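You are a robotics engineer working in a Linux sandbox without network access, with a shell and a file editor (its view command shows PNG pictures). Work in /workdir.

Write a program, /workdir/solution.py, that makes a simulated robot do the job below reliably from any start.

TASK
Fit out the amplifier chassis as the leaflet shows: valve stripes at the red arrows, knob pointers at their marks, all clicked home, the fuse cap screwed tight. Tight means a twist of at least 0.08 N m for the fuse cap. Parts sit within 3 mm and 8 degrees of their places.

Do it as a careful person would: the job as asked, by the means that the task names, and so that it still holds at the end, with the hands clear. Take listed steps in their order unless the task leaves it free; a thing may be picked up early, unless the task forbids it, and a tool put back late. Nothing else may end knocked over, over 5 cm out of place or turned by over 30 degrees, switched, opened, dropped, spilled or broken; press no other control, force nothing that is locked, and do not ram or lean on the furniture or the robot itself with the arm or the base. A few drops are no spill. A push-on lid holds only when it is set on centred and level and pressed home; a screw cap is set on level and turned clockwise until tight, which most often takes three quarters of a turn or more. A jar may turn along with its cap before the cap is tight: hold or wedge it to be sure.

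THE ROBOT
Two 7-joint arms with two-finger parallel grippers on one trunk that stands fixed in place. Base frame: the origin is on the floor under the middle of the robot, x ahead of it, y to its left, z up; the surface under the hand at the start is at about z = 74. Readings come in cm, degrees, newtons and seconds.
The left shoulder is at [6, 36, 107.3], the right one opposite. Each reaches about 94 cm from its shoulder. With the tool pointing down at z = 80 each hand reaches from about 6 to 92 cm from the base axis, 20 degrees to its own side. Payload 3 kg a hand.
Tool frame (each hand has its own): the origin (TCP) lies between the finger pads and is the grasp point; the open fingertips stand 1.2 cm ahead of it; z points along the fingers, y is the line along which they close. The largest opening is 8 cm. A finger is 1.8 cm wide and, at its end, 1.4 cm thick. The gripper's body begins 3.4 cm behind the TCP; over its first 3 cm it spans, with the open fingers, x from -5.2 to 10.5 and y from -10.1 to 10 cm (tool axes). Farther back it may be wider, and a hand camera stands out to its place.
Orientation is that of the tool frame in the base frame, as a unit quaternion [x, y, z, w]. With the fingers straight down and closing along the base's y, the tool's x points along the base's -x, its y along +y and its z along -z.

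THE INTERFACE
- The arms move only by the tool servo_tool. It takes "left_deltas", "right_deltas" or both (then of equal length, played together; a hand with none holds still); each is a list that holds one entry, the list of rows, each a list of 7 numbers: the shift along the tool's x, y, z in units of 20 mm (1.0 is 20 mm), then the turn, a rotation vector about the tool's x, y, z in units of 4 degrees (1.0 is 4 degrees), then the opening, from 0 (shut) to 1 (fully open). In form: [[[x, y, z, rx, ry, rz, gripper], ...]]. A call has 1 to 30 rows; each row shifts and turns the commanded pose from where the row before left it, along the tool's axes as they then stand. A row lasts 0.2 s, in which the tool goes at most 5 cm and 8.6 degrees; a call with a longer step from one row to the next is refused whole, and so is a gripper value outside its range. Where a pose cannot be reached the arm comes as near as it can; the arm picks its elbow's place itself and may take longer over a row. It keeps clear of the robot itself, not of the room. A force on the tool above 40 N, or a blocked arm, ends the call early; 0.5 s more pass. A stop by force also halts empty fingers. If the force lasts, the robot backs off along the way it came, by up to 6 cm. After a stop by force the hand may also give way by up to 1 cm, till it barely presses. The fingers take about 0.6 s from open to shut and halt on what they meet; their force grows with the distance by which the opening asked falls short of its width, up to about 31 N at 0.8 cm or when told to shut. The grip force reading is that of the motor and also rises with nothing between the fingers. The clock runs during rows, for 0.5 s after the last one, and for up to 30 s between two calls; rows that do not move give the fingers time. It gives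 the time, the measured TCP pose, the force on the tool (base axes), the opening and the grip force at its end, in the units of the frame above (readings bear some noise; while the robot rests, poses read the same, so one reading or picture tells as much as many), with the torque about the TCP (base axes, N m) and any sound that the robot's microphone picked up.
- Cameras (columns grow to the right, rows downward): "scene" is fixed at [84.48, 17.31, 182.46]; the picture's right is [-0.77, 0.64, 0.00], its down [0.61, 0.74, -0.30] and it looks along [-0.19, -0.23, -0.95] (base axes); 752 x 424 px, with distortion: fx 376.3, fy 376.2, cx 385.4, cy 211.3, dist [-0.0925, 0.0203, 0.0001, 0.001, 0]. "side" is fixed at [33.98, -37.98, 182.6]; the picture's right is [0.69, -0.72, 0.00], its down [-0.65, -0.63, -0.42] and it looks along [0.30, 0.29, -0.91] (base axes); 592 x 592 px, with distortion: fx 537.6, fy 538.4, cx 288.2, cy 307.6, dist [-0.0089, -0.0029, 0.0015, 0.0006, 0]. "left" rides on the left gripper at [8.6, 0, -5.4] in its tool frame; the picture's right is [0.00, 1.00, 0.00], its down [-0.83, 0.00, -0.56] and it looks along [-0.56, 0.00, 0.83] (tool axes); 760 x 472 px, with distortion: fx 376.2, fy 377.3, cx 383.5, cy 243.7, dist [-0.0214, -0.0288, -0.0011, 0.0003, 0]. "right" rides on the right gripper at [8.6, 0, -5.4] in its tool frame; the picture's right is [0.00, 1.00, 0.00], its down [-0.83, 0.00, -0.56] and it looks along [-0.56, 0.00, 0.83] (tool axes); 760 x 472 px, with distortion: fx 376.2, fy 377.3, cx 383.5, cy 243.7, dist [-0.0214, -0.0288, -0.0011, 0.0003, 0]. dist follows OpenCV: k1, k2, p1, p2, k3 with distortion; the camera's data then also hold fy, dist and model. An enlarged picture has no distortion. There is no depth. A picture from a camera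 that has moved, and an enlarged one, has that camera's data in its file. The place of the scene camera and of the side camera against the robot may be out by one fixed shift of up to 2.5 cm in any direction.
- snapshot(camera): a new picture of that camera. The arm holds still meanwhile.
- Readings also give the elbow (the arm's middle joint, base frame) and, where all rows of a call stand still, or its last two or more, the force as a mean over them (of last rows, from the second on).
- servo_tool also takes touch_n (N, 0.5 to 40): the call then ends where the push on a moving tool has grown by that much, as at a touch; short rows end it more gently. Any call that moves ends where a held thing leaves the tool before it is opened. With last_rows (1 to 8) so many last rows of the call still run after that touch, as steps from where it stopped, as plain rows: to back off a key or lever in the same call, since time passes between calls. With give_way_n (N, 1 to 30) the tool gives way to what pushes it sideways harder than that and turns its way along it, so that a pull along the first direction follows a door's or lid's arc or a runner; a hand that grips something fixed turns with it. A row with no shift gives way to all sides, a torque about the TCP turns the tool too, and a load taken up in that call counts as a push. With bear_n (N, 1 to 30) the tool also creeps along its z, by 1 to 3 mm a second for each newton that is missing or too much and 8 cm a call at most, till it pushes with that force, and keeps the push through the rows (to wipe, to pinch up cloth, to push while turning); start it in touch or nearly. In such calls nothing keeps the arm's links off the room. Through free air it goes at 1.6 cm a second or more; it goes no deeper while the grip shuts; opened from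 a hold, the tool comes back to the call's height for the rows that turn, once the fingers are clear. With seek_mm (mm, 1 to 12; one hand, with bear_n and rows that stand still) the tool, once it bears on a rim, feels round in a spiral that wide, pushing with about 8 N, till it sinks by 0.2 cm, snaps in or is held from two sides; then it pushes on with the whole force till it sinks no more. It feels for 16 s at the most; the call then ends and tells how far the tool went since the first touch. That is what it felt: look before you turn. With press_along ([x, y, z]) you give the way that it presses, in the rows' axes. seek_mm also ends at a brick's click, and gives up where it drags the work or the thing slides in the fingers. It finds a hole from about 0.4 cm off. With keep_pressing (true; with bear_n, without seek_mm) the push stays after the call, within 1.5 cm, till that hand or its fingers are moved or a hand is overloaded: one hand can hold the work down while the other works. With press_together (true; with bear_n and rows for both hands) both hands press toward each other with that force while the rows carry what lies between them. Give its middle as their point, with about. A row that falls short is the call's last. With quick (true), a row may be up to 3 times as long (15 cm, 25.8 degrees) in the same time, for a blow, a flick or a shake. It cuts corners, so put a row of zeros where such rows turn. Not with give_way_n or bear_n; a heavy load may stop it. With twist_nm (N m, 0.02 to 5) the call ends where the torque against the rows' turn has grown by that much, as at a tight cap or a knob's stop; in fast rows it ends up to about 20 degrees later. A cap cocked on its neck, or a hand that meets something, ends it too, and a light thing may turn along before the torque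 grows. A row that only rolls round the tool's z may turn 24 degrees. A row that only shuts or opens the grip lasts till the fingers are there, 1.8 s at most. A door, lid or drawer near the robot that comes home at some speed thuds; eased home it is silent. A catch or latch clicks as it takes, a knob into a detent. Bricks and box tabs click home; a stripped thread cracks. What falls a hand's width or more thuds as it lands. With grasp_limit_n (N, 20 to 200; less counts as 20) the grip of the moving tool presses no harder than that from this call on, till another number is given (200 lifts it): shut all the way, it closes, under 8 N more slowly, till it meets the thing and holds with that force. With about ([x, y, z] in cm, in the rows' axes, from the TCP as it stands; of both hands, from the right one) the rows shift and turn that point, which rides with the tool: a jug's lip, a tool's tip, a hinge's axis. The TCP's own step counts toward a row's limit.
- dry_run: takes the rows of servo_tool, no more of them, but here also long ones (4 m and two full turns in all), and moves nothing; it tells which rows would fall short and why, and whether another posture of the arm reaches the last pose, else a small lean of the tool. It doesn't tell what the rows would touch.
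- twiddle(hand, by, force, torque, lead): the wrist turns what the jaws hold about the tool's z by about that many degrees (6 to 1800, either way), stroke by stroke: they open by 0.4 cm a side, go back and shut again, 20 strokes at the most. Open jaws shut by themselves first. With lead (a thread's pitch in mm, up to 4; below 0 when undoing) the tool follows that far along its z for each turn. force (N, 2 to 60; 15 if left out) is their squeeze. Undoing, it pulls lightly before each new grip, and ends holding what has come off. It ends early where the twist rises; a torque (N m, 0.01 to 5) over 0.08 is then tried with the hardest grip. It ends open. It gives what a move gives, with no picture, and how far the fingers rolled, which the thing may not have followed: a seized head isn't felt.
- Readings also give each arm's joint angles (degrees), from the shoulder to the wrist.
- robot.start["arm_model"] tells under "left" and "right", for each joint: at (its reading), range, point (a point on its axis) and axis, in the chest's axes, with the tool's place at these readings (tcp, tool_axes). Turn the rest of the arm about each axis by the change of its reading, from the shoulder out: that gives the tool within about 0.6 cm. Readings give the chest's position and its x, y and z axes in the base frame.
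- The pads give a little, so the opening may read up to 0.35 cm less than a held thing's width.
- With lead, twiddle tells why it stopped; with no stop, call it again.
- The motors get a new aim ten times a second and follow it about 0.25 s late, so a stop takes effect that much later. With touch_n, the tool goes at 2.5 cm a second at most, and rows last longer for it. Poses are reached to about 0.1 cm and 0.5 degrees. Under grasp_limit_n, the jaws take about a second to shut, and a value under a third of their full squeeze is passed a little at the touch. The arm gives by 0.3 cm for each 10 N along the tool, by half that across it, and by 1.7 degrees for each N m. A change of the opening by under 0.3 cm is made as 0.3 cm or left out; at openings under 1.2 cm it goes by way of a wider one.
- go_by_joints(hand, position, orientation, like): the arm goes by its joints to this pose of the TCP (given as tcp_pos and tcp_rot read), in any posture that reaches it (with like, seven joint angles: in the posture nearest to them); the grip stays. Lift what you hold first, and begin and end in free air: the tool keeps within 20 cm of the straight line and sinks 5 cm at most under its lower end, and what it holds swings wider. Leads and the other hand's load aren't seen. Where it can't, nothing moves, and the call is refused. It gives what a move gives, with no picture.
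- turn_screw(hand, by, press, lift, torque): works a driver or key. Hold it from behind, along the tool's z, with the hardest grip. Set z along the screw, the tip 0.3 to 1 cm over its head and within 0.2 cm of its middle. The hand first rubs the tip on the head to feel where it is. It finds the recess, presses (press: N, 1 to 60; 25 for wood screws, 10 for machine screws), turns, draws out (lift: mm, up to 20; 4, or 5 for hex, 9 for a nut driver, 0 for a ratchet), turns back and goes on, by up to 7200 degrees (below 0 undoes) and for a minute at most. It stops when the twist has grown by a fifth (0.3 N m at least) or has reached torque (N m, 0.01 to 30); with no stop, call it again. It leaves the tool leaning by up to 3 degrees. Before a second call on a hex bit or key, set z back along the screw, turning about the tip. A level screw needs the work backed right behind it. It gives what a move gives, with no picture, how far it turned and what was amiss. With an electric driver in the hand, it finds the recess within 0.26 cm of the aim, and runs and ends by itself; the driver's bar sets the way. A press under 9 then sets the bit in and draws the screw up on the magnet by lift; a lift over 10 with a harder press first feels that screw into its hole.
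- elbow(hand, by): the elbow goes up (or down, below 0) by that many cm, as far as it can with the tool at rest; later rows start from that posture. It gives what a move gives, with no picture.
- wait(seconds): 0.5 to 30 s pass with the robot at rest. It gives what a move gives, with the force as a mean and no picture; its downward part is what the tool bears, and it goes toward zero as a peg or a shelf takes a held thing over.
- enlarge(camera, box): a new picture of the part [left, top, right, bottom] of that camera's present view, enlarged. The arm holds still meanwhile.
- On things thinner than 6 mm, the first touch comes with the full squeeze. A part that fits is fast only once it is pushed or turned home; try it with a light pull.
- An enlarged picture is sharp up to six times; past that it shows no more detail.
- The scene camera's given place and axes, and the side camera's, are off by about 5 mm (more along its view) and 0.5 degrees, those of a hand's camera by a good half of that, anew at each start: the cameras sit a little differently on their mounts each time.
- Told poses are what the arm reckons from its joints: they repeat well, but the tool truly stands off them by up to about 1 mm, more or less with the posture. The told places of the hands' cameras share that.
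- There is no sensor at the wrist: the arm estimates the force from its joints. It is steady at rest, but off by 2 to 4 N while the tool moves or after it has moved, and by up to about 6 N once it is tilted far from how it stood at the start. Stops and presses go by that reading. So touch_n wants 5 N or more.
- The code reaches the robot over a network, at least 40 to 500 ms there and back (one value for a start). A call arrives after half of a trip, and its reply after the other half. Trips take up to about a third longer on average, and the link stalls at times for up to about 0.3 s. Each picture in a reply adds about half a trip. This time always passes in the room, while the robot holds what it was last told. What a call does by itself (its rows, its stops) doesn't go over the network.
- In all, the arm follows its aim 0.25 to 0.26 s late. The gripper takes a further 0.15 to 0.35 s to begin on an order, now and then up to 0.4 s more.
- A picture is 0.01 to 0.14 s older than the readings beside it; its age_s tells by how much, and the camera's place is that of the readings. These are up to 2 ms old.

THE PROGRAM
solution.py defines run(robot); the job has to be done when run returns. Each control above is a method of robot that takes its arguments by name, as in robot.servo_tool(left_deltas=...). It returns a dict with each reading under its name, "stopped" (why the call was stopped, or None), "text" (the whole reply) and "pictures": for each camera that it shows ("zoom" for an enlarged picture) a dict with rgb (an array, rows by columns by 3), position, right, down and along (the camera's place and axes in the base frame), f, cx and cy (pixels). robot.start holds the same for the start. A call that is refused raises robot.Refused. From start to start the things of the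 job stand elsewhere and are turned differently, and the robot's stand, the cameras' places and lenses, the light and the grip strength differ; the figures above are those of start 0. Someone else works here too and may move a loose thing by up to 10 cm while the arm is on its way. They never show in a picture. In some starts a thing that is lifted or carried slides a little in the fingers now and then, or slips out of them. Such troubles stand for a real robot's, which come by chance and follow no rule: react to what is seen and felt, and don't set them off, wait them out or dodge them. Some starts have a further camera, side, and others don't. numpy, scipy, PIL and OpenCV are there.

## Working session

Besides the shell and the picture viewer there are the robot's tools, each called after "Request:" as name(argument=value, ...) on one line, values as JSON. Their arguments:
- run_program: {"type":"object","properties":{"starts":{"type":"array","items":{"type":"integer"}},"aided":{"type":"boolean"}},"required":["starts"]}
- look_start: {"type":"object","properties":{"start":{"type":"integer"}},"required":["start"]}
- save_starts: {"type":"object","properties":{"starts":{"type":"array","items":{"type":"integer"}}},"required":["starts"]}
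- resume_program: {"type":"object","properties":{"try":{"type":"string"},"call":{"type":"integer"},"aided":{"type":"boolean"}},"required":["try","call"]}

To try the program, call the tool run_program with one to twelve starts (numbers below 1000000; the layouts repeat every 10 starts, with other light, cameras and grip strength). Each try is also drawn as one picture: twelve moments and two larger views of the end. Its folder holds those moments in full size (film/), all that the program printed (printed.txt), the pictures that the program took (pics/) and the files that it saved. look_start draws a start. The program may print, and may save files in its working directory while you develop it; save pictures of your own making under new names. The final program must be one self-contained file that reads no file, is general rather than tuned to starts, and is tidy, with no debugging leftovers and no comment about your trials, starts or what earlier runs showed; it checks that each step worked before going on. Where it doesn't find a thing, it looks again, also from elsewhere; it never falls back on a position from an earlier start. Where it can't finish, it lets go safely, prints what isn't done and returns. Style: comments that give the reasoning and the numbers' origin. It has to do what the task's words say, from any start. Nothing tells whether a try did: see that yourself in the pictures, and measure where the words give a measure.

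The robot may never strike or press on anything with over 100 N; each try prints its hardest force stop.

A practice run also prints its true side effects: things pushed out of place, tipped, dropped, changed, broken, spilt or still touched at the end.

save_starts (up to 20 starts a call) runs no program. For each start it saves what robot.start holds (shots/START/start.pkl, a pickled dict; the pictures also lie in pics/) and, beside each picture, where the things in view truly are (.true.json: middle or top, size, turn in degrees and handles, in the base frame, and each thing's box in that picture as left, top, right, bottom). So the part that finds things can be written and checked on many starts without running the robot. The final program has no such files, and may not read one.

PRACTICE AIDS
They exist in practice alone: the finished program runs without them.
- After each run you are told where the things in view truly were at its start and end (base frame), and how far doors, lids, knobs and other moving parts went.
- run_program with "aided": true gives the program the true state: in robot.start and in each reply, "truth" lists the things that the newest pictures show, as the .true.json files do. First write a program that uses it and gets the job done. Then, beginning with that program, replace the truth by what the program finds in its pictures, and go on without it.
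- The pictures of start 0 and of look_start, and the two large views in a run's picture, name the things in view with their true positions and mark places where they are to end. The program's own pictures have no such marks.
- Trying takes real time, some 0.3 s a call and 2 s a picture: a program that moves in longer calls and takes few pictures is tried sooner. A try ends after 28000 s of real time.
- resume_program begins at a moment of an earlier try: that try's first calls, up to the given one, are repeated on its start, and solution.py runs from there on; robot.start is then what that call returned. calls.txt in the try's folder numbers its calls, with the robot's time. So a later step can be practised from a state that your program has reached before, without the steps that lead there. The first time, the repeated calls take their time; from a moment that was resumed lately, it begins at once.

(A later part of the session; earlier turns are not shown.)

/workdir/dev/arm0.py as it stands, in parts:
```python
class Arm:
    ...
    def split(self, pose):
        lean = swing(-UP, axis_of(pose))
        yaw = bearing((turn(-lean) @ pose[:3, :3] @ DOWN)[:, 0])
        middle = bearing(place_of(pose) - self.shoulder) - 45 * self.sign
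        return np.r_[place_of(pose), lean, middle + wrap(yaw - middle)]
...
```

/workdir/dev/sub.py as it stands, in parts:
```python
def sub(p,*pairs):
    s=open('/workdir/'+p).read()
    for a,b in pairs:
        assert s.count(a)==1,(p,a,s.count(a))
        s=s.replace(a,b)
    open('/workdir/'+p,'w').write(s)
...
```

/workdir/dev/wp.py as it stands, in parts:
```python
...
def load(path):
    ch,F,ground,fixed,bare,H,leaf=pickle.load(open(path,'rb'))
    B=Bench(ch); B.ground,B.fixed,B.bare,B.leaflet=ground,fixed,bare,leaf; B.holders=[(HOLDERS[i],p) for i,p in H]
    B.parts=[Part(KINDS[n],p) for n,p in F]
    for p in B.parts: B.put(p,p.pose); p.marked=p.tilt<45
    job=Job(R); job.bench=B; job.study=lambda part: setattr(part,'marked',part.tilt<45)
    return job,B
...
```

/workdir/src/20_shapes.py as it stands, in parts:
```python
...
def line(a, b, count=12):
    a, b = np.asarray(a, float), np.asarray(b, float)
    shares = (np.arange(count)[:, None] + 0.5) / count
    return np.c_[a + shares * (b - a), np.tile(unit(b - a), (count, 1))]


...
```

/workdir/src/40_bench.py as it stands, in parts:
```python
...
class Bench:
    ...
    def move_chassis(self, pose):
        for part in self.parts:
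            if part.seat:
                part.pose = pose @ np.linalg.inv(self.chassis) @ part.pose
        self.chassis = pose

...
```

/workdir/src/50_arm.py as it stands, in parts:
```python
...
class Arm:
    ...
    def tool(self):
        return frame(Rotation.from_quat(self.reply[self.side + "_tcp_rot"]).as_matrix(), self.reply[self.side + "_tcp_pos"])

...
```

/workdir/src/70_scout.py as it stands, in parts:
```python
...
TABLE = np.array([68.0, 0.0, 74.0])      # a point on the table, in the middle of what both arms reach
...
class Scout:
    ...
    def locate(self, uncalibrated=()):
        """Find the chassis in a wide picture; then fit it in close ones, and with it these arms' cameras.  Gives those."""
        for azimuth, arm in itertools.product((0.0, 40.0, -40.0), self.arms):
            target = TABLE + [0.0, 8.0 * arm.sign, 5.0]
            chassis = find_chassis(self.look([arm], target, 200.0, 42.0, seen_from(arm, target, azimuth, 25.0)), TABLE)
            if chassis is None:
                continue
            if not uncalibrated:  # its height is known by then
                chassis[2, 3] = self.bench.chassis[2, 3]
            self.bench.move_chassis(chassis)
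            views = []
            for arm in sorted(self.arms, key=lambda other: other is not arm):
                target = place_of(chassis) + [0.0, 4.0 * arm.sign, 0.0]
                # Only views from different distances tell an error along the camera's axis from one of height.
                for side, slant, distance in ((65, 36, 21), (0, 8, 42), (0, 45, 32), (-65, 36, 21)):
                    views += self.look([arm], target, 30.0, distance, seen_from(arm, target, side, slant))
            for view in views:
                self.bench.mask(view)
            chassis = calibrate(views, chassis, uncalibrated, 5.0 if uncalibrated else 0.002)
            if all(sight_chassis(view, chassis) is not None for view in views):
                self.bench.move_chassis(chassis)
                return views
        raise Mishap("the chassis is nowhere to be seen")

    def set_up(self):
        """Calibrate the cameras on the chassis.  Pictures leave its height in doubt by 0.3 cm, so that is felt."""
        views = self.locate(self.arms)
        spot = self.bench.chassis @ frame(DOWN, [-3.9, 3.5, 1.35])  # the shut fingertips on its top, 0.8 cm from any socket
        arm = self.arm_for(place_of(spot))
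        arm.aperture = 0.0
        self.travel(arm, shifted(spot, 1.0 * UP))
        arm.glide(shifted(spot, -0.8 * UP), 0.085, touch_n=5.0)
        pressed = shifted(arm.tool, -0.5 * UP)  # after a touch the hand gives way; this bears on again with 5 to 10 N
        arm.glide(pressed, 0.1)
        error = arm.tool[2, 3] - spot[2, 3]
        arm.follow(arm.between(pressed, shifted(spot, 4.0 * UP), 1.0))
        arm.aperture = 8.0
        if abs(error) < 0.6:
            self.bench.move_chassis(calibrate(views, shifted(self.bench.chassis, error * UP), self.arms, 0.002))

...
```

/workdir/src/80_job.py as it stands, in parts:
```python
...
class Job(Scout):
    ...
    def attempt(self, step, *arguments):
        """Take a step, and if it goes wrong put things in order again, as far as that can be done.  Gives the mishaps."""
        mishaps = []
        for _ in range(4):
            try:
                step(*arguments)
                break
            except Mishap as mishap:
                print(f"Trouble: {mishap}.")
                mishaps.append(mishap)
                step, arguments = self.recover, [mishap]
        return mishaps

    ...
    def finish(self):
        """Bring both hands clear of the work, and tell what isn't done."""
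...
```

```bash
cd /workdir && sed -n 220,460p src/40_bench.py; head -c 1500 runs/033_start28/calls.txt; grep -n twiddle runs/033_start28/calls.txt | tail -3; ls runs/033_start28 | grep -v "^[oks][0-9]"
```

```text
class Bench:
    def __init__(self, chassis):
        self.chassis = chassis
        self.ground = np.full(MAP_SIZE, self.table, np.float32)  # the table and the mat on it
        self.fixed = self.ground.copy()                          # with the leaflet and the cloth
        self.bare = np.zeros(MAP_SIZE, bool)                     # where a part may be put down
        self.holders, self.leaflet, self.parts = [], None, []
        self.failures = []                                       # poses of the tool at which a grasp went wrong

    # ---- the fixed things

    @property
    def table(self):
        return self.chassis[2, 3] - CHASSIS_HEIGHT - MAT_HEIGHT

    def move_chassis(self, pose):
        for part in self.parts:
            if part.seat:
                part.pose = pose @ np.linalg.inv(self.chassis) @ part.pose
        self.chassis = pose

    def plan_view(self, views, colour, height):
        """The share of a colour at each cell of the maps, over all the pictures that show it."""
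        points = np.c_[CORNER + CELL * grid(range(0, MAP_SIZE[0], 2), range(0, MAP_SIZE[1], 2)), np.full(np.prod(MAP_SIZE) // 4, height)]
        total, count = np.zeros((2, len(points)), np.float32)
        for view in views:
            seen = view.shows(points)
            total[seen] += sample(view.paints[COLOURS.index(colour)].astype(np.float32), view.project(points[seen]) / 2)
            count += seen
        return np.kron((total / np.maximum(count, 1)).reshape(np.array(MAP_SIZE) // 2), np.ones((2, 2), np.float32))

    @staticmethod
    def blobs(mask, least):
        """The cells of each patch in a mask that covers at least that many square cm."""
        mask = cv2.morphologyEx(mask.astype(np.uint8), cv2.MORPH_OPEN, np.ones((5, 5), np.uint8))
        count, labels, stats, _ = cv2.connectedComponentsWithStats(mask)
        return [np.argwhere(labels == k) for k in range(1, count) if stats[k, cv2.CC_STAT_AREA] * CELL ** 2 >= least]

    def find_furniture(self, views):
        top = self.table + MAT_HEIGHT
        self.ground[:] = self.table
        mat = np.concatenate(self.blobs(self.plan_view(views, "mat", top) > 0.5, 60.0) + [np.zeros((0, 2), int)])
        outline = carry(self.chassis, corners((-10, 10), (-16, 16), [-CHASSIS_HEIGHT]))
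        middle, size, angle = cv2.minAreaRect(np.concatenate([CORNER + CELL * mat, outline[:, :2]]).astype(np.float32))
        x, y = np.outer(size, [-0.5, 0.5])
        pose = refine(views, Flat([rectangle(x, y, 0.0)]), frame(yawed(angle), [[*middle, top]]), doubt((1, 1, 0.02), (0.01, 0.01, 1)))[0]
        raise_to(self.ground, carry(pose, corners(x, y, [0.0])), top)
        self.fixed = self.ground.copy()

        spots = place_of(self.chassis) * [1, 1, 0] + grid(np.arange(7, 29, 7), np.arange(-49, 50, 7), [self.table])
        guesses = search(views, LEAFLET, frame(yawed(np.arange(-30.0, 31.0, 3.0))), spots, 1.0, 12, axis=0)
        pose, score = best_fit(views, LEAFLET, guesses, doubt((2, 2, 0.3), (0.1, 1, 3)), (1.2, 0.8, 0.5, 0.3), 0.3)
        if score > SURE:
            self.leaflet = carry(pose, LEAFLET_CORNERS)
            for share in np.linspace(0.0, 1.0, 30):  # steps over the sheet, and its prop behind it
                foot = self.leaflet[:2] + max(share - 0.04, -0.02) * (self.leaflet[:1:-1] - self.leaflet[:2])
                raise_to(self.fixed, np.r_[foot, self.leaflet[2:] + 8.0 * pose[:3, 0]], np.interp(share, [0, 1], self.leaflet[1:3, 2]))
        views = self.without_chassis(views)

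        for cloth in self.blobs(self.plan_view(views, "yellow", self.table + 1.0) > 0.4, 25.0):
            mask = np.zeros(MAP_SIZE, np.uint8)
            mask[tuple(cloth.T)] = 1
            inward = CELL * cv2.distanceTransform(cv2.morphologyEx(mask, cv2.MORPH_CLOSE, np.ones((15, 15))), cv2.DIST_L2, 3)
            self.fixed = np.maximum(self.fixed, self.table + np.minimum(0.8 * inward, 4.5))  # its folds pile up inwards
        self.bare = self.plan_view(views, "mat", top) + self.plan_view(views, "grey", self.table) * (1 - self.plan_view(views, "dark", self.table)) > 0.6
        self.find_holders(views)

    def find_holders(self, views):
        mat = self.table + MAT_HEIGHT
        self.holders, left, fits = [], list(HOLDERS), []
        wood = cv2.morphologyEx(self.plan_view(views, "wood", mat + HOLDERS[-1].height), cv2.MORPH_CLOSE, np.ones((7, 7)))
        for blob in self.blobs(wood > 0.4, 4.0):
            for holder in HOLDERS:
                spot = np.r_[CORNER + CELL * blob.mean(0), mat + holder.height]
                guesses = search(views, holder.shape, frame(yawed(np.arange(0.0, 180.0, 4.0))), [spot], 0.7, 4, axis=0)
                fits.append((*best_fit(views, holder.shape, guesses, doubt((1, 1, 0.02), (0.01, 0.01, 5)), (0.5, 0.3, 0.2, 0.12)), holder))
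        for pose, score, holder in sorted(fits, key=lambda fit: -fit[1]):
            if score > SURE and holder in left and all(norm(place_of(pose) - place_of(other)) > 4.0 for _, other in self.holders):
                self.holders.append((holder, pose))
                left.remove(holder)

    def without_chassis(self, views):
        views = [view.copy() for view in views]
        for view in views:
            view.hide(carry(self.chassis, corners((-10.1, 10.1), (-16.1, 16.1), [0.0])))
            view.hide(carry(self.chassis, corners(*TRANSFORMER)))
        return views

    def mask(self, view, part=None):
        """Strike from a picture what stands in front of a part, or of the chassis' top."""
        eye = place_of(view.camera)
        view.floor = self.supports(fittings=True)
        limit = norm((part.place - eye)[:2]) if part and not view.arm.load else np.inf
        for other in self.parts:
            if other is not part and norm((other.place - eye)[:2]) < limit - 0.5:
                view.hide(other.kind.hull(other.pose))
        for box in (corners(*TRANSFORMER), corners((-10, 10), (-16, 16), (-CHASSIS_HEIGHT, 0.0))):
            box = carry(self.chassis, box)
            if not part or view.arm.load:
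                view.hide(box)
                break
            if part.place[2] < box[:, 2].max() and crosses(part.place, eye, box):
                view.hide(box)

    def supports(self, fittings=False):
        """Heights of the level tops that a part can lie on, and if asked of all else on the chassis."""
        heights = self.ground.copy()
        for holder, pose in self.holders:
            raise_to(heights, carry(pose, corners((-0.5, 0.5), (-0.5, 0.5), [0]) * [holder.width, holder.length, 0]), pose[2, 3])
        raise_to(heights, carry(self.chassis, corners((-10, 10), (-16, 16), [0])), self.chassis[2, 3])
        if fittings:
            raise_to(heights, carry(self.chassis, corners(*TRANSFORMER)), self.chassis[2, 3] + TRANSFORMER[2][1])
            for spots, radius, height in FITTINGS:
                for spot in spots:
                    raise_to(heights, carry(self.chassis, circle(*spot, 0.0, radius)[:, :3]), self.chassis[2, 3] + height)
        return heights

    def holes(self, kind):
        """The poses of a part of this kind in each hole that takes it."""
        return [pose @ frame(place=[0.0, y, kind.length / 2 - kind.sunk])
                for holder, pose in self.holders if kind in holder.takes for y in holder.holes]

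    # ---- the loose parts

    def busy_spots(self, views, middle, span, on_chassis):
        """Points on a grid, at each height of support there, with the edges and colours seen near them."""
        supports = self.supports()
        spots = middle * [1, 1, 0] + grid(*(np.arange(-s, s + 0.1, 4.2) for s in span), [0])
        patch = grid(np.linspace(-2.7, 2.7, 10), np.linspace(-2.7, 2.7, 10), [0])
        spots = np.array([spot + level * UP for spot in spots for level in np.unique(supports[cells_of(spot + 0.8 * patch)])
                          if self.fixed[cells_of(spot + patch)].min() < level + 2.0 and (level > self.table + 4.0) == on_chassis]).reshape(-1, 3)
        points = spots[:, None] + patch + 1.2 * UP
        total, count = np.zeros((len(spots), 1 + len(COLOURS))), np.zeros((len(spots), 1))
        for view in views:
            seen = view.shows(points)
            pixels = view.project(points) / 2
            # A part shows edges in many directions; the rim of the mat or of a rack in few.
            maps = [np.sort(view.layers[:8], axis=0)[4], *view.layers[8:]]
            total += np.transpose([((sample(layer, pixels) > 128) * seen).sum(1) for layer in maps])
            count += seen.sum(1, keepdims=True)
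        return spots, total / (count + 30)

    def possible(self, kind, poses, itself=None):
        """False for poses in which a part would hang in the air, or be inside its support or another part."""
        supports, hull = self.supports(), kind.hull(poses)
        borne = (hull[..., 2] - supports[cells_of(hull)]).min(-1) < 0.7
        under = np.maximum(supports, self.fixed)
        for other in self.parts:
            if other is not itself and (kind, other.kind) != (CAN, SMALL_VALVE):
                raise_over(under, other.kind, other.pose)
        return borne & (place_of(poses)[:, 2] > under[cells_of(place_of(poses))] + 0.5 * min(kind.radius, 0.4))

    def settle(self, views, kind, pose):
        """The nearest pose at rest on a level top, in a hole or on a seat, unless the pictures speak against it."""
        hull = kind.hull(pose)
        level = min(np.unique(self.supports()[cells_of(hull)]), key=lambda height: abs(height - hull[:, 2].min()))
        along = axis_of(pose)
        if abs(along[2]) > 0.7:
            rest = frame(turn(swing(along, UP * np.sign(along[2]))) @ pose[:3, :3], [*pose[:2, 3], level + kind.length / 2])
            homes = self.holes(kind) + [seat.pose(self.chassis) for seat in SEATS if seat.kind is kind]
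            rest[:3, 3] = next((place_of(home) for home in homes if norm(place_of(home) - place_of(pose)) < 0.7), rest[:3, 3])
            prior = doubt((0.3, 0.3, 0.01), 0.1)
        else:
            rest = frame(turn(swing(along, along * [1, 1, 0])) @ pose[:3, :3], [*pose[:2, 3], level + kind.radius])
            prior = doubt((0.3, 0.3, 0.05), (1.5, 1.5, 10.0))
        if abs(rest[2, 3] - pose[2, 3]) > 0.5:
            return pose
        rest = refine(views, kind.shape, rest[None], prior, (0.25, 0.15, 0.12, 0.12))[0]
        at_rest, free = agreement(views, kind.shape, np.array([rest, pose]))
        return rest if at_rest > free - 0.06 else pose

    def put(self, part, pose):
        """Note a part's pose, and with it the seat that the part is at, if any."""
        part.pose = pose
        part.seat = next((seat for seat in SEATS if seat.kind is part.kind and part.tilt < 15.0
                          and norm(place_of(seat.pose(self.chassis)) - part.place) < 0.9), None)
        part.fast = part.fast and part.seat is not None

    def find_anew(self, views, middle, span):
        """Find the loose parts in an area: in the holes and where they were, then anywhere at rest, then leaning."""
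        def inside(pose):
            return np.all(np.abs(place_of(pose) - middle)[:2] < span)

        before, self.parts = self.parts, [part for part in self.parts if part.seat or not inside(part.pose)]
        wanted, floor = [seat.kind for seat in SEATS], self.supports(fittings=True)
        for part in self.parts:
            wanted.remove(part.kind)
        for view in views:
            view.floor = floor
            for part in self.parts:
                view.hide(part.kind.hull(part.pose))
        around, likely = self.without_chassis(views), {}
        for kind in dict.fromkeys(wanted):
            if poses := list(filter(inside, self.holes(kind) + [part.pose for part in before if part.kind is kind])):
                poses = refine(around, kind.shape, np.array(poses), doubt(0.15, 2.0), (0.3, 0.2, 0.12))
                likely[kind] = poses[self.possible(kind, poses)]
        self.parts += self.claim(around, wanted, likely, SURE + 0.2)  # what is less clear has to hold its own against the search
        for ways, least in ((rests, SURE), (leans, SURE + 0.05)):
            self.parts += self.claim(around, wanted, self.guess(around, wanted, ways, middle, span, False, likely), least)
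            # The chassis' sockets and clamps look much like parts.
            self.parts += self.claim(views, wanted, self.guess(views, wanted, ways, middle, span, True, {}), least + 0.15)

    def guess(self, views, wanted, ways, middle, span, on_chassis, guesses):
        """Add to the guessed poses of each wanted kind by searching an area, on the chassis or around it."""
        if not wanted:
            return guesses
        spots, evidence = self.busy_spots(views, middle, span, on_chassis)
        floor = np.maximum(self.supports(), self.fixed)
        for kind in dict.fromkeys(wanted):
            near = spots[(evidence[:, 0] > 0.03) & (evidence[:, 1 + int(kind.shape.spots[0, 0])] > 0.01)]
            if len(near):
                poses = search(views, kind.shape, ways(kind), near, 0.6, 15 + 15 * wanted.count(kind), floor=floor)
                poses = refine(views, kind.shape, poses, doubt((0.5, 0.5, 0.15), 10.0))
                poses = poses[self.possible(kind, poses)]
                scores = agreement(views, kind.shape, poses)
                best = [k for k in distinct(poses, scores, 2 + wanted.count(kind)) if scores[k] > 0.3]
                poses = np.reshape([polish(views, kind, poses[k]) for k in best], (-1, 4, 4))
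                guesses[kind] = np.concatenate([poses[self.possible(kind, poses)], guesses.get(kind, poses[:0])])
        return guesses

    def claim(self, views, wanted, guesses, least):
        """Take the best guesses one by one off the wanted list; each is then struck from the pictures."""
        guesses = {kind: poses for kind, poses in guesses.items() if kind in wanted}
        scores = {kind: np.append(agreement(views, kind.shape, poses), 0.0) for kind, poses in guesses.items()}
        found = []
        while kinds := [kind for kind in wanted if kind in scores and scores[kind].max() > least]:
            # A large shape that fits explains more of the pictures than a small one that fits as well.
            kind = max(kinds, key=lambda k: (scores[k].max() - 0.3) * np.sqrt(k.length * k.radius))
            part = Part(kind)
            self.put(part, self.settle(views, kind, guesses[kind][scores[kind].argmax()]))
            found.append(part)
            wanted.remove(kind)
            for view in views:
                view.hide(part.place + 1.1 * (kind.hull(part.pose) - part.place))
            for other, poses in guesses.items():
                gap = norm(place_of(poses) - part.place)
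                scores[other][np.flatnonzero(gap < kind.radius)] = 0.0
                near = np.flatnonzero((gap < 12.0) & (scores[other][:-1] > 0.7 * least))
                scores[other][near] = agreement(views, other.shape, poses[near])
        return found
1 4.5 s servo_tool
2 7.6 s servo_tool
3 7.7 s enlarge
4 13.5 s servo_tool
5 13.6 s enlarge
6 17.9 s servo_tool
7 17.9 s enlarge
8 21.2 s servo_tool
9 21.3 s enlarge
10 25.6 s servo_tool
11 25.6 s enlarge
12 32.3 s servo_tool
13 33.9 s servo_tool
14 35.4 s servo_tool
15 42.0 s servo_tool
16 42.0 s enlarge
17 46.5 s servo_tool
18 46.6 s enlarge
19 49.9 s servo_tool
20 49.9 s enlarge
21 54.0 s servo_tool
22 54.1 s enlarge
23 60.3 s servo_tool
24 64.8 s servo_tool
25 66.5 s servo_tool
26 68.1 s servo_tool
27 73.4 s servo_tool
28 73.4 s enlarge
29 76.7 s servo_tool
30 76.7 s enlarge
31 79.8 s servo_tool
32 79.9 s enlarge
33 83.2 s servo_tool
34 83.2 s enlarge
35 86.3 s servo_tool
36 86.3 s enlarge
37 89.6 s servo_tool
38 89.7 s enlarge
39 92.9 s servo_tool
40 92.9 s enlarge
41 97.0 s servo_tool
42 97.1 s enlarge
43 100.3 s servo_tool
44 100.4 s enlarge
45 103.7 s servo_tool
46 103.7 s enlarge
47 107.0 s servo_tool
48 107.1 s enlarge
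49 110.3 s servo_tool
50 110.4 s enlarge
51 113.7 s servo_tool
52 113.7 s enlarge
53 116.8 s servo_tool
54 116.9 s enlarge
55 120.5 s servo_tool
56 120.6 s enlarge
57 126.1 s servo_tool
58 132.2 s servo_tool
59 132.3 s enlarge
60 135.6 s servo_tool
61 135.6 s enlarge
62 138.7 s servo_tool
63 138.8 s enlarge
64 142.1 s servo_tool
65 142.1 s enlarge
66 145.2 s servo_tool
67 145.3 s enlarge
68 148.6 s servo_tool
69 148.6 s enlarge
70 151.7 s servo_tool
71 151.8 s enlarge
72 156.5 s servo_tool
73 156.5 s enlarge
74 159.8 s servo_tool
75 159.8 s enlarge
76 582:582 1529.2 s twiddle
584:584 1544.0 s twiddle
586:586 1558.7 s twiddle
calls.txt
film
film.png
pics
printed.txt
solution.py
```

```bash
cd /workdir && python3 - <<'E'
exec(open('/workdir/dev/sub.py').read())
sub('src/70_scout.py',
 ('''Pictures leave its height in doubt by 0.3 cm, so that is felt."""''', '''Pictures leave its height in doubt by 0.3 cm, so that is felt too."""'''),
 ('''        error = arm.tool[2, 3] - spot[2, 3]
''', '''        # Of what is seen, what is felt and what the table's given height makes it, the middle value holds.
        error = np.median([0.0, arm.tool[2, 3] - spot[2, 3], TABLE[2] - self.bench.table])
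'''),
 ('''        if abs(error) < 0.6:
            self.bench.move_chassis(''', '''        self.bench.move_chassis('''))
sub('src/80_job.py',
 ('''    except Mishap as mishap:
        print(f"Trouble: {mishap}.")
    job.finish()''', '''    except (Mishap, robot.Refused) as trouble:
        print(f"Trouble: {trouble}.")
    job.finish()'''))
E
grep -n "def set_up" -A17 src/70_scout.py; tail -18 src/80_job.py; ./build.sh final; cp -r src keep/src_034; sed -n 1,109p src/10_base.py
```

```text
98:    def set_up(self):
99-        """Calibrate the cameras on the chassis.  Pictures leave its height in doubt by 0.3 cm, so that is felt too."""
100-        views = self.locate(self.arms)
101-        spot = self.bench.chassis @ frame(DOWN, [-3.9, 3.5, 1.35])  # the shut fingertips on its top, 0.8 cm from any socket
102-        arm = self.arm_for(place_of(spot))
103-        arm.aperture = 0.0
104-        self.travel(arm, shifted(spot, 1.0 * UP))
105-        arm.glide(shifted(spot, -0.8 * UP), 0.085, touch_n=5.0)
106-        pressed = shifted(arm.tool, -0.5 * UP)  # after a touch the hand gives way; this bears on again with 5 to 10 N
107-        arm.glide(pressed, 0.1)
108-        # Of what is seen, what is felt and what the table's given height makes it, the middle value holds.
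109-        error = np.median([0.0, arm.tool[2, 3] - spot[2, 3], TABLE[2] - self.bench.table])
110-        arm.follow(arm.between(pressed, shifted(spot, 4.0 * UP), 1.0))
111-        arm.aperture = 8.0
112-        self.bench.move_chassis(calibrate(views, shifted(self.bench.chassis, error * UP), self.arms, 0.002))
113-
114-    def survey(self, slant=22.0):
115-        """Picture the table around the chassis, patch by patch and from two sides, and map it."""
            if not self.is_done(seat):
                print(f"Not done: step {number}, the {seat.kind.name}.")


def run(robot):
    job = Job(robot)
    try:
        job.set_up()
        job.survey()
        for _ in range(3):
            for seat in SEATS:
                job.fit(seat)
            job.inspect()
            if all(map(job.is_done, SEATS)):
                break
    except (Mishap, robot.Refused) as trouble:
        print(f"Trouble: {trouble}.")
    job.finish()
2099 solution.py
"""Fit out the valve amplifier chassis.

Lengths are in cm, angles in degrees, forces in N.  A pose is a 4 x 4 matrix in the base frame.
"""
import contextlib
import copy
import itertools
import re
from dataclasses import dataclass
from functools import cached_property, lru_cache

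import cv2
import numpy as np
from scipy import linalg, ndimage, sparse
from scipy.spatial.transform import Rotation

# ---------------------------------------------------------------------------------------------
# Geometry (most helpers take stacks of vectors or poses as well as single ones)
# ---------------------------------------------------------------------------------------------

UP = np.array([0.0, 0.0, 1.0])
DOWN = np.diag([-1.0, 1.0, -1.0])  # tool axes with the fingers down, closing along the base's y
CELL = 0.2                         # side of a cell of the height maps
CORNER = np.array([10.0, -90.0])   # they cover all that the hands can reach on the table
MAP_SIZE = (550, 900)


def norm(v):
    return np.linalg.norm(v, axis=-1)


def unit(v):
    return v / np.maximum(norm(v), 1e-9)[..., None]


def dot(a, b):
    return np.sum(a * b, axis=-1)


def wrap(degrees):
    return (degrees + 180.0) % 360.0 - 180.0


def heading(degrees):
    """The level unit vector at this angle from the base's x."""
    angle = np.radians(degrees)
    return np.stack([np.cos(angle), np.sin(angle), np.zeros_like(angle)], axis=-1)


def bearing(v):
    return np.degrees(np.arctan2(v[..., 1], v[..., 0]))


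def angle_between(a, b):
    return np.degrees(np.arccos(np.clip(dot(unit(a), unit(b)), -1.0, 1.0)))


def turn(vector):
    """The rotation matrix of a rotation vector in degrees."""
    vector = np.asarray(vector, float)
    matrices = Rotation.from_rotvec(vector.reshape(-1, 3), degrees=True).as_matrix()
    return matrices.reshape(vector.shape + (3,))


def yawed(degrees):
    return turn(np.multiply.outer(degrees, UP))


def swing(a, b):
    """The rotation vector of the shortest turn from direction a to direction b."""
    axis = np.cross(a, b) + [1e-7, 0.0, 0.0]  # opposite directions need some axis too
    return unit(axis) * angle_between(a, b)[..., None]


def frame(axes=np.eye(3), place=np.zeros(3)):
    axes, place = np.asarray(axes, float), np.asarray(place, float)
    pose = np.zeros(np.broadcast_shapes(axes.shape[:-2], place.shape[:-1]) + (4, 4))
    pose[..., :3, :3], pose[..., :3, 3], pose[..., 3, 3] = axes, place, 1.0
    return pose


def place_of(pose):
    return pose[..., :3, 3]


def axis_of(pose):
    return pose[..., :3, 2]


def shifted(pose, by):
    return frame(pose[..., :3, :3], place_of(pose) + by)


def carry(pose, points):
    """Points given in a pose's own frame, in the frame that the pose is given in."""
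    return np.asarray(points) @ np.swapaxes(pose[..., :3, :3], -1, -2) + place_of(pose)[..., None, :]


def grid(*axes):
    return np.stack(np.meshgrid(*axes, indexing="ij"), axis=-1).reshape(-1, len(axes)).astype(float)


def corners(x, y, z):
    return grid(x, y, z)


def cells_of(points):
    index = np.rint((points[..., :2] - CORNER) / CELL).astype(int)
    return np.clip(index[..., 0], 0, MAP_SIZE[0] - 1), np.clip(index[..., 1], 0, MAP_SIZE[1] - 1)
```

Request:
run_program(starts=[100,101,102,103,104], aided=false)

```text
start 100: the program ran to its end; ended at 2210 s after 835 calls; force stops 0; side effects: none; picture: runs/034_start100/film.png
truly, at the start (base frame, cm): amplifier chassis middle [66.5, -1.0, 80.1], turned -90.0 degrees; glass fuse middle [66.0, -40.0, 76.4], turned -90.0 degrees; small valve middle [66.0, 36.0, 78.1], turned -90.0 degrees; screening can middle [71.1, -24.3, 76.2], turned 157.0 degrees; small valve middle [66.0, 29.0, 78.1], turned -90.0 degrees; screening can middle [76.5, -31.0, 78.0], turned -90.0 degrees; small valve middle [70.2, 23.6, 75.8], turned 166.0 degrees; screening can middle [78.9, -23.8, 76.2], turned 80.0 degrees; output valve middle [75.0, 29.0, 79.7], turned -65.0 degrees; output valve middle [79.9, 22.2, 76.3], turned -140.0 degrees; rectifier valve middle [75.0, 36.0, 78.9], turned -55.0 degrees; filter capacitor middle [66.5, -24.5, 77.7], turned -90.0 degrees; filter capacitor middle [40.0, -26.4, 75.8], turned 17.0 degrees; red pointer knob middle [53.6, -35.0, 75.7], turned -40.0 degrees; blue pointer knob middle [51.7, 22.4, 75.7], turned 109.0 degrees; green pointer knob middle [53.7, 38.5, 75.7], turned 49.0 degrees
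truly, at the end (base frame, cm): amplifier chassis middle [66.5, -1.0, 80.1], turned -90.0 degrees; glass fuse middle [58.9, -14.5, 81.0], turned -90.0 degrees; small valve middle [64.7, 11.5, 82.4], turned 171.0 degrees; screening can middle [64.7, -0.5, 82.7], turned 139.0 degrees; small valve middle [64.7, 5.5, 82.5], turned -170.0 degrees; screening can middle [64.7, 11.5, 82.7], turned -90.0 degrees; small valve middle [64.7, -0.5, 82.5], turned -127.0 degrees; screening can middle [64.7, 5.5, 82.7], turned -108.0 degrees; output valve middle [72.1, 11.5, 84.2], turned -89.0 degrees; output valve middle [72.0, 5.1, 84.3], turned -89.0 degrees; rectifier valve middle [72.0, -1.5, 83.5], turned -90.0 degrees; filter capacitor middle [64.6, -6.8, 82.3], turned -170.0 degrees; filter capacitor middle [64.6, -13.4, 82.3], turned -12.0 degrees; red pointer knob middle [59.2, 12.0, 80.6], turned -90.0 degrees; blue pointer knob middle [59.2, 6.7, 80.6], turned -91.0 degrees; green pointer knob middle [59.2, 1.4, 80.6], turned -90.0 degrees

start 101: the program ran to its end; ended at 2262 s after 845 calls; force stops 0; side effects: none; picture: runs/034_start101/film.png
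truly, at the start (base frame, cm): amplifier chassis middle [66.5, -11.0, 80.1], turned -90.0 degrees; glass fuse middle [66.0, -50.0, 76.4], turned -90.0 degrees; small valve middle [66.0, 26.0, 78.1], turned -90.0 degrees; screening can middle [80.2, -33.0, 76.2], turned 49.0 degrees; small valve middle [66.0, 19.0, 78.1], turned -90.0 degrees; screening can middle [74.3, -39.2, 76.2], turned -29.0 degrees; small valve middle [62.8, 8.8, 76.8], turned 30.0 degrees; screening can middle [76.5, -48.0, 78.0], turned -90.0 degrees; output valve middle [75.0, 19.0, 79.7], turned -65.0 degrees; output valve middle [66.7, 13.8, 77.5], turned 85.0 degrees; rectifier valve middle [75.0, 26.0, 78.9], turned -55.0 degrees; filter capacitor middle [52.2, -33.2, 76.5], turned 101.0 degrees; filter capacitor middle [65.3, -37.2, 76.6], turned 27.0 degrees; red pointer knob middle [47.0, -40.4, 74.9], turned 179.0 degrees; blue pointer knob middle [51.6, 12.9, 75.7], turned 89.0 degrees; green pointer knob middle [50.7, 28.6, 75.7], turned -120.0 degrees
truly, at the end (base frame, cm): amplifier chassis middle [66.4, -11.0, 80.1], turned -90.0 degrees; glass fuse middle [58.8, -24.4, 81.0], turned -88.0 degrees; small valve middle [64.6, -4.5, 82.5], turned 50.0 degrees; screening can middle [64.6, -10.5, 82.7], turned -35.0 degrees; small valve middle [64.6, 1.5, 82.4], turned 30.0 degrees; screening can middle [64.6, -4.5, 82.7], turned 112.0 degrees; small valve middle [64.6, -10.5, 82.5], turned 25.0 degrees; screening can middle [64.7, 1.5, 82.7], turned -89.0 degrees; output valve middle [72.0, 1.5, 84.3], turned -91.0 degrees; output valve middle [72.0, -5.0, 84.2], turned -90.0 degrees; rectifier valve middle [72.0, -11.5, 83.5], turned -94.0 degrees; filter capacitor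 middle [64.6, -23.4, 82.3], turned 111.0 degrees; filter capacitor middle [64.5, -16.8, 82.4], turned 169.0 degrees; red pointer knob middle [59.2, 2.0, 80.6], turned -90.0 degrees; blue pointer knob middle [59.1, -3.3, 80.6], turned -90.0 degrees; green pointer knob middle [59.1, -8.6, 80.6], turned -90.0 degrees
Trouble: the blue knob isn't where it was.

start 102: the program ran to its end; ended at 2848 s after 980 calls; force stops 0; side effects: none; picture: runs/034_start102/film.png
truly, at the start (base frame, cm): amplifier chassis middle [71.5, -1.0, 80.1], turned -90.0 degrees; glass fuse middle [71.0, -40.0, 76.4], turned -90.0 degrees; small valve middle [71.0, 36.0, 78.1], turned -90.0 degrees; screening can middle [75.6, -28.8, 76.2], turned 173.0 degrees; small valve middle [71.0, 29.0, 78.1], turned -90.0 degrees; screening can middle [85.4, -28.2, 76.2], turned 10.0 degrees; small valve middle [62.7, 24.9, 75.8], turned 131.0 degrees; screening can middle [81.5, -38.0, 78.0], turned -90.0 degrees; output valve middle [80.0, 29.0, 79.7], turned -65.0 degrees; output valve middle [71.8, 21.7, 77.5], turned 107.0 degrees; rectifier valve middle [80.0, 36.0, 78.9], turned -55.0 degrees; filter capacitor middle [52.3, -21.1, 75.7], turned 121.0 degrees; filter capacitor middle [66.6, -21.2, 76.6], turned 93.0 degrees; red pointer knob middle [53.3, -33.5, 75.1], turned 96.0 degrees; blue pointer knob middle [56.3, 19.8, 75.7], turned 50.0 degrees; green pointer knob middle [60.7, 33.8, 75.7], turned 28.0 degrees
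truly, at the end (base frame, cm): amplifier chassis middle [71.5, -1.0, 80.1], turned -90.0 degrees; glass fuse middle [63.9, -14.5, 81.0], turned 90.0 degrees; small valve middle [69.7, 5.5, 82.5], turned 90.0 degrees; screening can middle [69.7, 5.5, 82.7], turned -129.0 degrees; small valve middle [69.7, 11.5, 82.5], turned -179.0 degrees; screening can middle [69.7, -0.5, 82.7], turned 146.0 degrees; small valve middle [69.7, -0.5, 82.4], turned -93.0 degrees; screening can middle [69.7, 11.5, 82.7], turned -90.0 degrees; output valve middle [77.1, 11.5, 84.3], turned -91.0 degrees; output valve middle [77.1, 5.0, 84.3], turned -90.0 degrees; rectifier valve middle [77.0, -1.4, 83.5], turned -91.0 degrees; filter capacitor middle [69.7, -6.8, 82.3], turned 93.0 degrees; filter capacitor middle [69.6, -13.4, 82.3], turned 15.0 degrees; red pointer knob middle [64.2, 12.0, 80.6], turned -90.0 degrees; blue pointer knob middle [64.2, 6.7, 80.6], turned -91.0 degrees; green pointer knob middle [64.2, 1.4, 80.6], turned -90.0 degrees
Trouble: the screening can isn't where it was.
Trouble: the screening can isn't where it was.
Trouble: the screening can isn't where it was.
Trouble: the screening can isn't where it was.
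Trouble: no screening can is to be seen.
Trouble: the filter capacitor isn't where it was.

start 103: the program ran to its end; ended at 2350 s after 814 calls; force stops 0; side effects: none; picture: runs/034_start103/film.png
truly, at the start (base frame, cm): amplifier chassis middle [76.5, -1.0, 80.1], turned -90.0 degrees; glass fuse middle [76.0, -40.0, 76.4], turned -90.0 degrees; small valve middle [76.0, 36.0, 78.1], turned -90.0 degrees; screening can middle [80.9, -26.2, 76.2], turned -21.0 degrees; small valve middle [76.0, 29.0, 78.1], turned -90.0 degrees; screening can middle [86.5, -31.0, 78.0], turned -90.0 degrees; small valve middle [80.2, 24.5, 75.8], turned 89.0 degrees; screening can middle [86.5, -38.0, 78.0], turned -90.0 degrees; output valve middle [85.0, 29.0, 79.7], turned -65.0 degrees; output valve middle [89.8, 23.1, 76.3], turned -87.0 degrees; rectifier valve middle [85.0, 36.0, 78.9], turned -55.0 degrees; filter capacitor middle [73.3, -23.5, 76.5], turned 49.0 degrees; filter capacitor middle [67.4, -24.1, 76.5], turned -5.0 degrees; red pointer knob middle [68.9, -36.7, 75.7], turned 161.0 degrees; blue pointer knob middle [67.0, 22.0, 75.7], turned -115.0 degrees; green pointer knob middle [65.3, 39.3, 75.7], turned -107.0 degrees
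truly, at the end (base frame, cm): amplifier chassis middle [76.5, -1.0, 80.1], turned -90.0 degrees; glass fuse middle [68.9, -14.5, 81.0], turned -90.0 degrees; small valve middle [74.7, 11.5, 82.4], turned -91.0 degrees; screening can middle [74.7, -0.5, 82.7], turned -5.0 degrees; small valve middle [74.6, 5.5, 82.5], turned -109.0 degrees; screening can middle [74.7, 5.5, 82.7], turned -60.0 degrees; small valve middle [74.7, -0.5, 82.5], turned -81.0 degrees; screening can middle [74.7, 11.5, 82.7], turned -100.0 degrees; output valve middle [82.0, 11.5, 84.3], turned -90.0 degrees; output valve middle [82.0, 5.0, 84.3], turned -90.0 degrees; rectifier valve middle [82.0, -1.5, 83.5], turned -90.0 degrees; filter capacitor middle [74.6, -13.4, 82.3], turned -75.0 degrees; filter capacitor middle [74.6, -6.8, 82.3], turned 168.0 degrees; red pointer knob middle [69.2, 12.0, 80.6], turned -90.0 degrees; blue pointer knob middle [69.2, 6.7, 80.6], turned -90.0 degrees; green pointer knob middle [69.2, 1.4, 80.6], turned -90.0 degrees

start 104: the program ran to its end; ended at 2189 s after 838 calls; force stops 0; side effects: none; picture: runs/034_start104/film.png
truly, at the start (base frame, cm): amplifier chassis middle [76.5, -11.0, 80.1], turned -90.0 degrees; glass fuse middle [76.0, -50.0, 76.4], turned -90.0 degrees; small valve middle [76.0, 26.0, 78.1], turned -90.0 degrees; screening can middle [87.6, -36.7, 76.2], turned -55.0 degrees; small valve middle [76.0, 19.0, 78.1], turned -90.0 degrees; screening can middle [82.8, -37.2, 76.2], turned -9.0 degrees; small valve middle [76.0, 12.0, 78.1], turned -90.0 degrees; screening can middle [86.5, -48.0, 78.0], turned -90.0 degrees; output valve middle [85.0, 19.0, 79.7], turned -65.0 degrees;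 output valve middle [85.0, 12.0, 79.7], turned -110.0 degrees; rectifier valve middle [85.0, 26.0, 78.9], turned -55.0 degrees; filter capacitor middle [73.7, -35.6, 76.6], turned 57.0 degrees; filter capacitor middle [76.5, -42.0, 77.7], turned -90.0 degrees; red pointer knob middle [61.1, -44.8, 75.7], turned 143.0 degrees; blue pointer knob middle [53.0, 13.7, 74.9], turned 166.0 degrees; green pointer knob middle [59.5, 26.3, 75.3], turned 151.0 degrees
truly, at the end (base frame, cm): amplifier chassis middle [76.5, -11.0, 80.1], turned -90.0 degrees; glass fuse middle [68.9, -24.5, 81.0], turned -90.0 degrees; small valve middle [74.7, -10.5, 82.5], turned 9.0 degrees; screening can middle [74.7, -10.5, 82.7], turned 127.0 degrees; small valve middle [74.6, -4.5, 82.5], turned -146.0 degrees; screening can middle [74.7, -4.5, 82.7], turned 47.0 degrees; small valve middle [74.6, 1.5, 82.5], turned -130.0 degrees; screening can middle [74.7, 1.5, 82.7], turned -109.0 degrees; output valve middle [81.9, 1.6, 84.3], turned -91.0 degrees; output valve middle [82.0, -4.9, 84.3], turned -92.0 degrees; rectifier valve middle [82.0, -11.5, 83.5], turned -90.0 degrees; filter capacitor middle [74.6, -23.4, 82.3], turned -34.0 degrees; filter capacitor middle [74.6, -16.8, 82.3], turned -140.0 degrees; red pointer knob middle [69.2, 2.0, 80.6], turned -90.0 degrees; blue pointer knob middle [69.2, -3.3, 80.6], turned -90.0 degrees; green pointer knob middle [69.2, -8.6, 80.6], turned -86.0 degrees
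```

View /workdir/runs/034_start100/film.png

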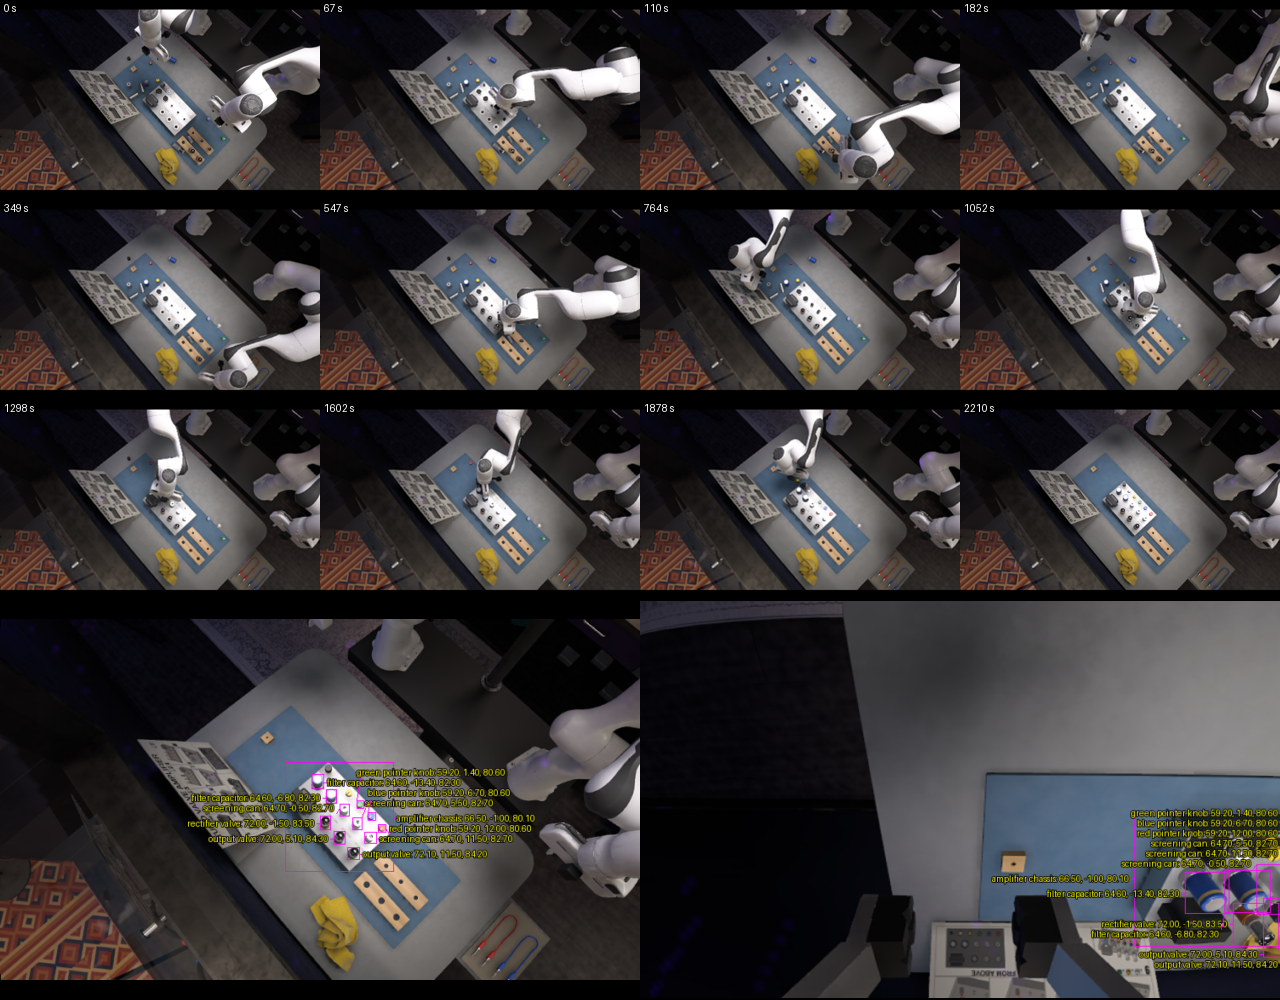

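```bash
cd /workdir; ls runs/034_start100/film; ls runs/034_start100/pics | tail -24; cat dev/show.py; for d in runs/034_start*; do echo $d $(grep -c twiddle $d/calls.txt) $(grep twiddle $d/calls.txt | awk '{print $1":"$2}' | tr '\n' ' '); done
```

```text
00_0s.png
01_67s.png
02_110s.png
03_182s.png
04_349s.png
05_547s.png
06_764s.png
07_1052s.png
08_1298s.png
09_1602s.png
10_1878s.png
11_2210s.png
874_zoom.json
874_zoom.png
876_zoom.json
876_zoom.png
879_zoom.json
879_zoom.png
881_zoom.json
881_zoom.png
883_zoom.json
883_zoom.png
885_zoom.json
885_zoom.png
887_zoom.json
887_zoom.png
889_zoom.json
889_zoom.png
891_zoom.json
891_zoom.png
894_zoom.json
894_zoom.png
896_zoom.json
896_zoom.png
898_zoom.json
898_zoom.png
"""show.py run cols scale n n n ... : montage of the zooms at these calls (or o-files by name)"""
exec(open('/workdir/dev/runpics.py').read())
run,cols,sc=sys.argv[1],int(sys.argv[2]),float(sys.argv[3]); Z=zooms(run); ims=[];L=[]
for a in sys.argv[4:]:
    if '-' in a: fs=[(n,Z[n]) for n in Z if int(a.split('-')[0])<=n<=int(a.split('-')[1])]
    elif a[0]=='o': fs=[(a,f) for f in sorted(glob.glob(f'/workdir/runs/{run}/o{int(a[1:]):04d}_*.jpg'))]
    else: fs=[(a,Z[int(a)])]
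    for n,f in fs: ims.append(cv2.resize(cv2.imread(f),None,fx=sc,fy=sc,interpolation=cv2.INTER_AREA)); L.append(str(n))
cv2.imwrite('/workdir/pics/a.png',mont(ims,cols,L))
runs/034_start100 18 580:1501.2 582:1509.6 584:1518.1 586:1526.3 588:1534.8 590:1543.3 592:1551.4 594:1559.9 596:1568.0 598:1576.5 600:1584.9 602:1593.4 604:1601.8 606:1610.0 608:1618.5 610:1627.0 612:1642.8 614:1658.3
runs/034_start101 17 590:1559.2 592:1567.9 594:1576.4 596:1585.0 598:1593.6 600:1602.1 602:1610.4 604:1619.0 606:1627.7 608:1635.9 610:1644.5 612:1653.0 614:1661.7 616:1670.2 618:1678.8 620:1695.2 622:1709.0
runs/034_start102 17 708:2032.1 710:2040.7 712:2049.3 714:2058.3 716:2067.1 718:2075.8 720:2084.8 722:2093.7 724:2102.4 726:2111.0 728:2119.9 730:2128.5 732:2137.2 734:2146.0 736:2155.0 738:2171.6 740:2185.8
runs/034_start103 17 599:1726.5 601:1735.2 603:1744.4 605:1753.5 607:1762.6 609:1771.7 611:1780.8 613:1789.9 615:1798.7 617:1808.1 619:1817.2 621:1826.0 623:1834.8 625:1843.6 627:1852.7 629:1869.6 631:1884.2
runs/034_start104 18 521:1335.3 523:1344.3 525:1353.1 527:1362.2 529:1371.0 531:1379.7 533:1388.5 535:1397.3 537:1406.4 539:1414.8 541:1423.3 543:1432.7 545:1441.5 547:1450.2 549:1458.7 551:1468.1 553:1482.7 555:1496.4
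```

```bash
cd /workdir && cat > dev/endcheck.py <<'E'
"""endcheck.py run:x:y ... : top views of the yellow and white knob, and the cap, from the last pictures of each run"""
import sys, glob, json, cv2, numpy as np
rows=[]
for a in sys.argv[1:]:
    run,x,y=a.split(':'); x=float(x); y=float(y)
    fs=sorted(glob.glob(f'/workdir/runs/{run}/pics/*_zoom.json'), key=lambda f:int(f.split('/')[-1].split('_')[0]))[-34:]
    cams=[json.load(open(f)) for f in fs]
    tiles=[]; note=[]
    for name,dy,dx,z,half,n in (('yellow',-2.9,-7.3,81.5,2.2,2),('white',-8.2,-7.3,81.5,2.2,2),('cap',-13.5,-7.6,82.0,3.2,2)):
        P=np.array([x+dx,y+dy,z]); cand=[]
        for f,c in zip(fs,cams):
            R=np.array([c['right'],c['down'],c['along']]); l=R@(P-np.array(c['position'])); u=np.array([c['cx'],c['cy']])+c['f']*l[:2]/l[2]
            if l[2]>0 and 50<u[0]<710 and 50<u[1]<420: cand.append((c['f']/l[2]*(np.hypot(*(u-[380,236]))<90 and 2 or 1),f,c))
        for _,f,c in sorted(cand,key=lambda t:-t[0])[:n]:
            im=cv2.imread(f[:-4]+'png'); R=np.array([c['right'],c['down'],c['along']])
            g=np.linspace(half,-half,220); X,Y=np.meshgrid(g,g,indexing='ij')
            l=(np.stack([P[0]+X,P[1]+Y,0*X+z],-1)-np.array(c['position']))@R.T
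            t=cv2.remap(im,(c['cx']-.5+c['f']*l[...,0]/l[...,2]).astype('f4'),(c['cy']-.5+c['f']*l[...,1]/l[...,2]).astype('f4'),cv2.INTER_CUBIC)
            t=(255*(t/255.)**0.7).astype('u1')
            if name!='cap':
                for d in (-8,8):
                    e=np.array([np.sin(np.radians(d)),-np.cos(np.radians(d))]); cv2.line(t,tuple((110+75*e).astype(int)),tuple((110+105*e).astype(int)),(255,0,255),1,cv2.LINE_AA)
            cv2.putText(t,f"{run[9:]} {name} {f.split('/')[-1].split('_')[0]}",(3,214),0,0.45,(0,255,0),1,cv2.LINE_AA); tiles.append(t)
        while len(tiles)%2: tiles.append(np.zeros((220,220,3),'u1'))
    while len(tiles)<6: tiles.append(np.zeros((220,220,3),'u1'))
    rows.append(np.hstack(tiles))
cv2.imwrite('/workdir/pics/end.png',np.vstack(rows))
E
python3 dev/endcheck.py 034_start100:66.5:-1 034_start101:66.4:-11 034_start102:71.5:-1 034_start103:76.5:-1 034_start104:76.5:-11
```

```text
(no output)
```

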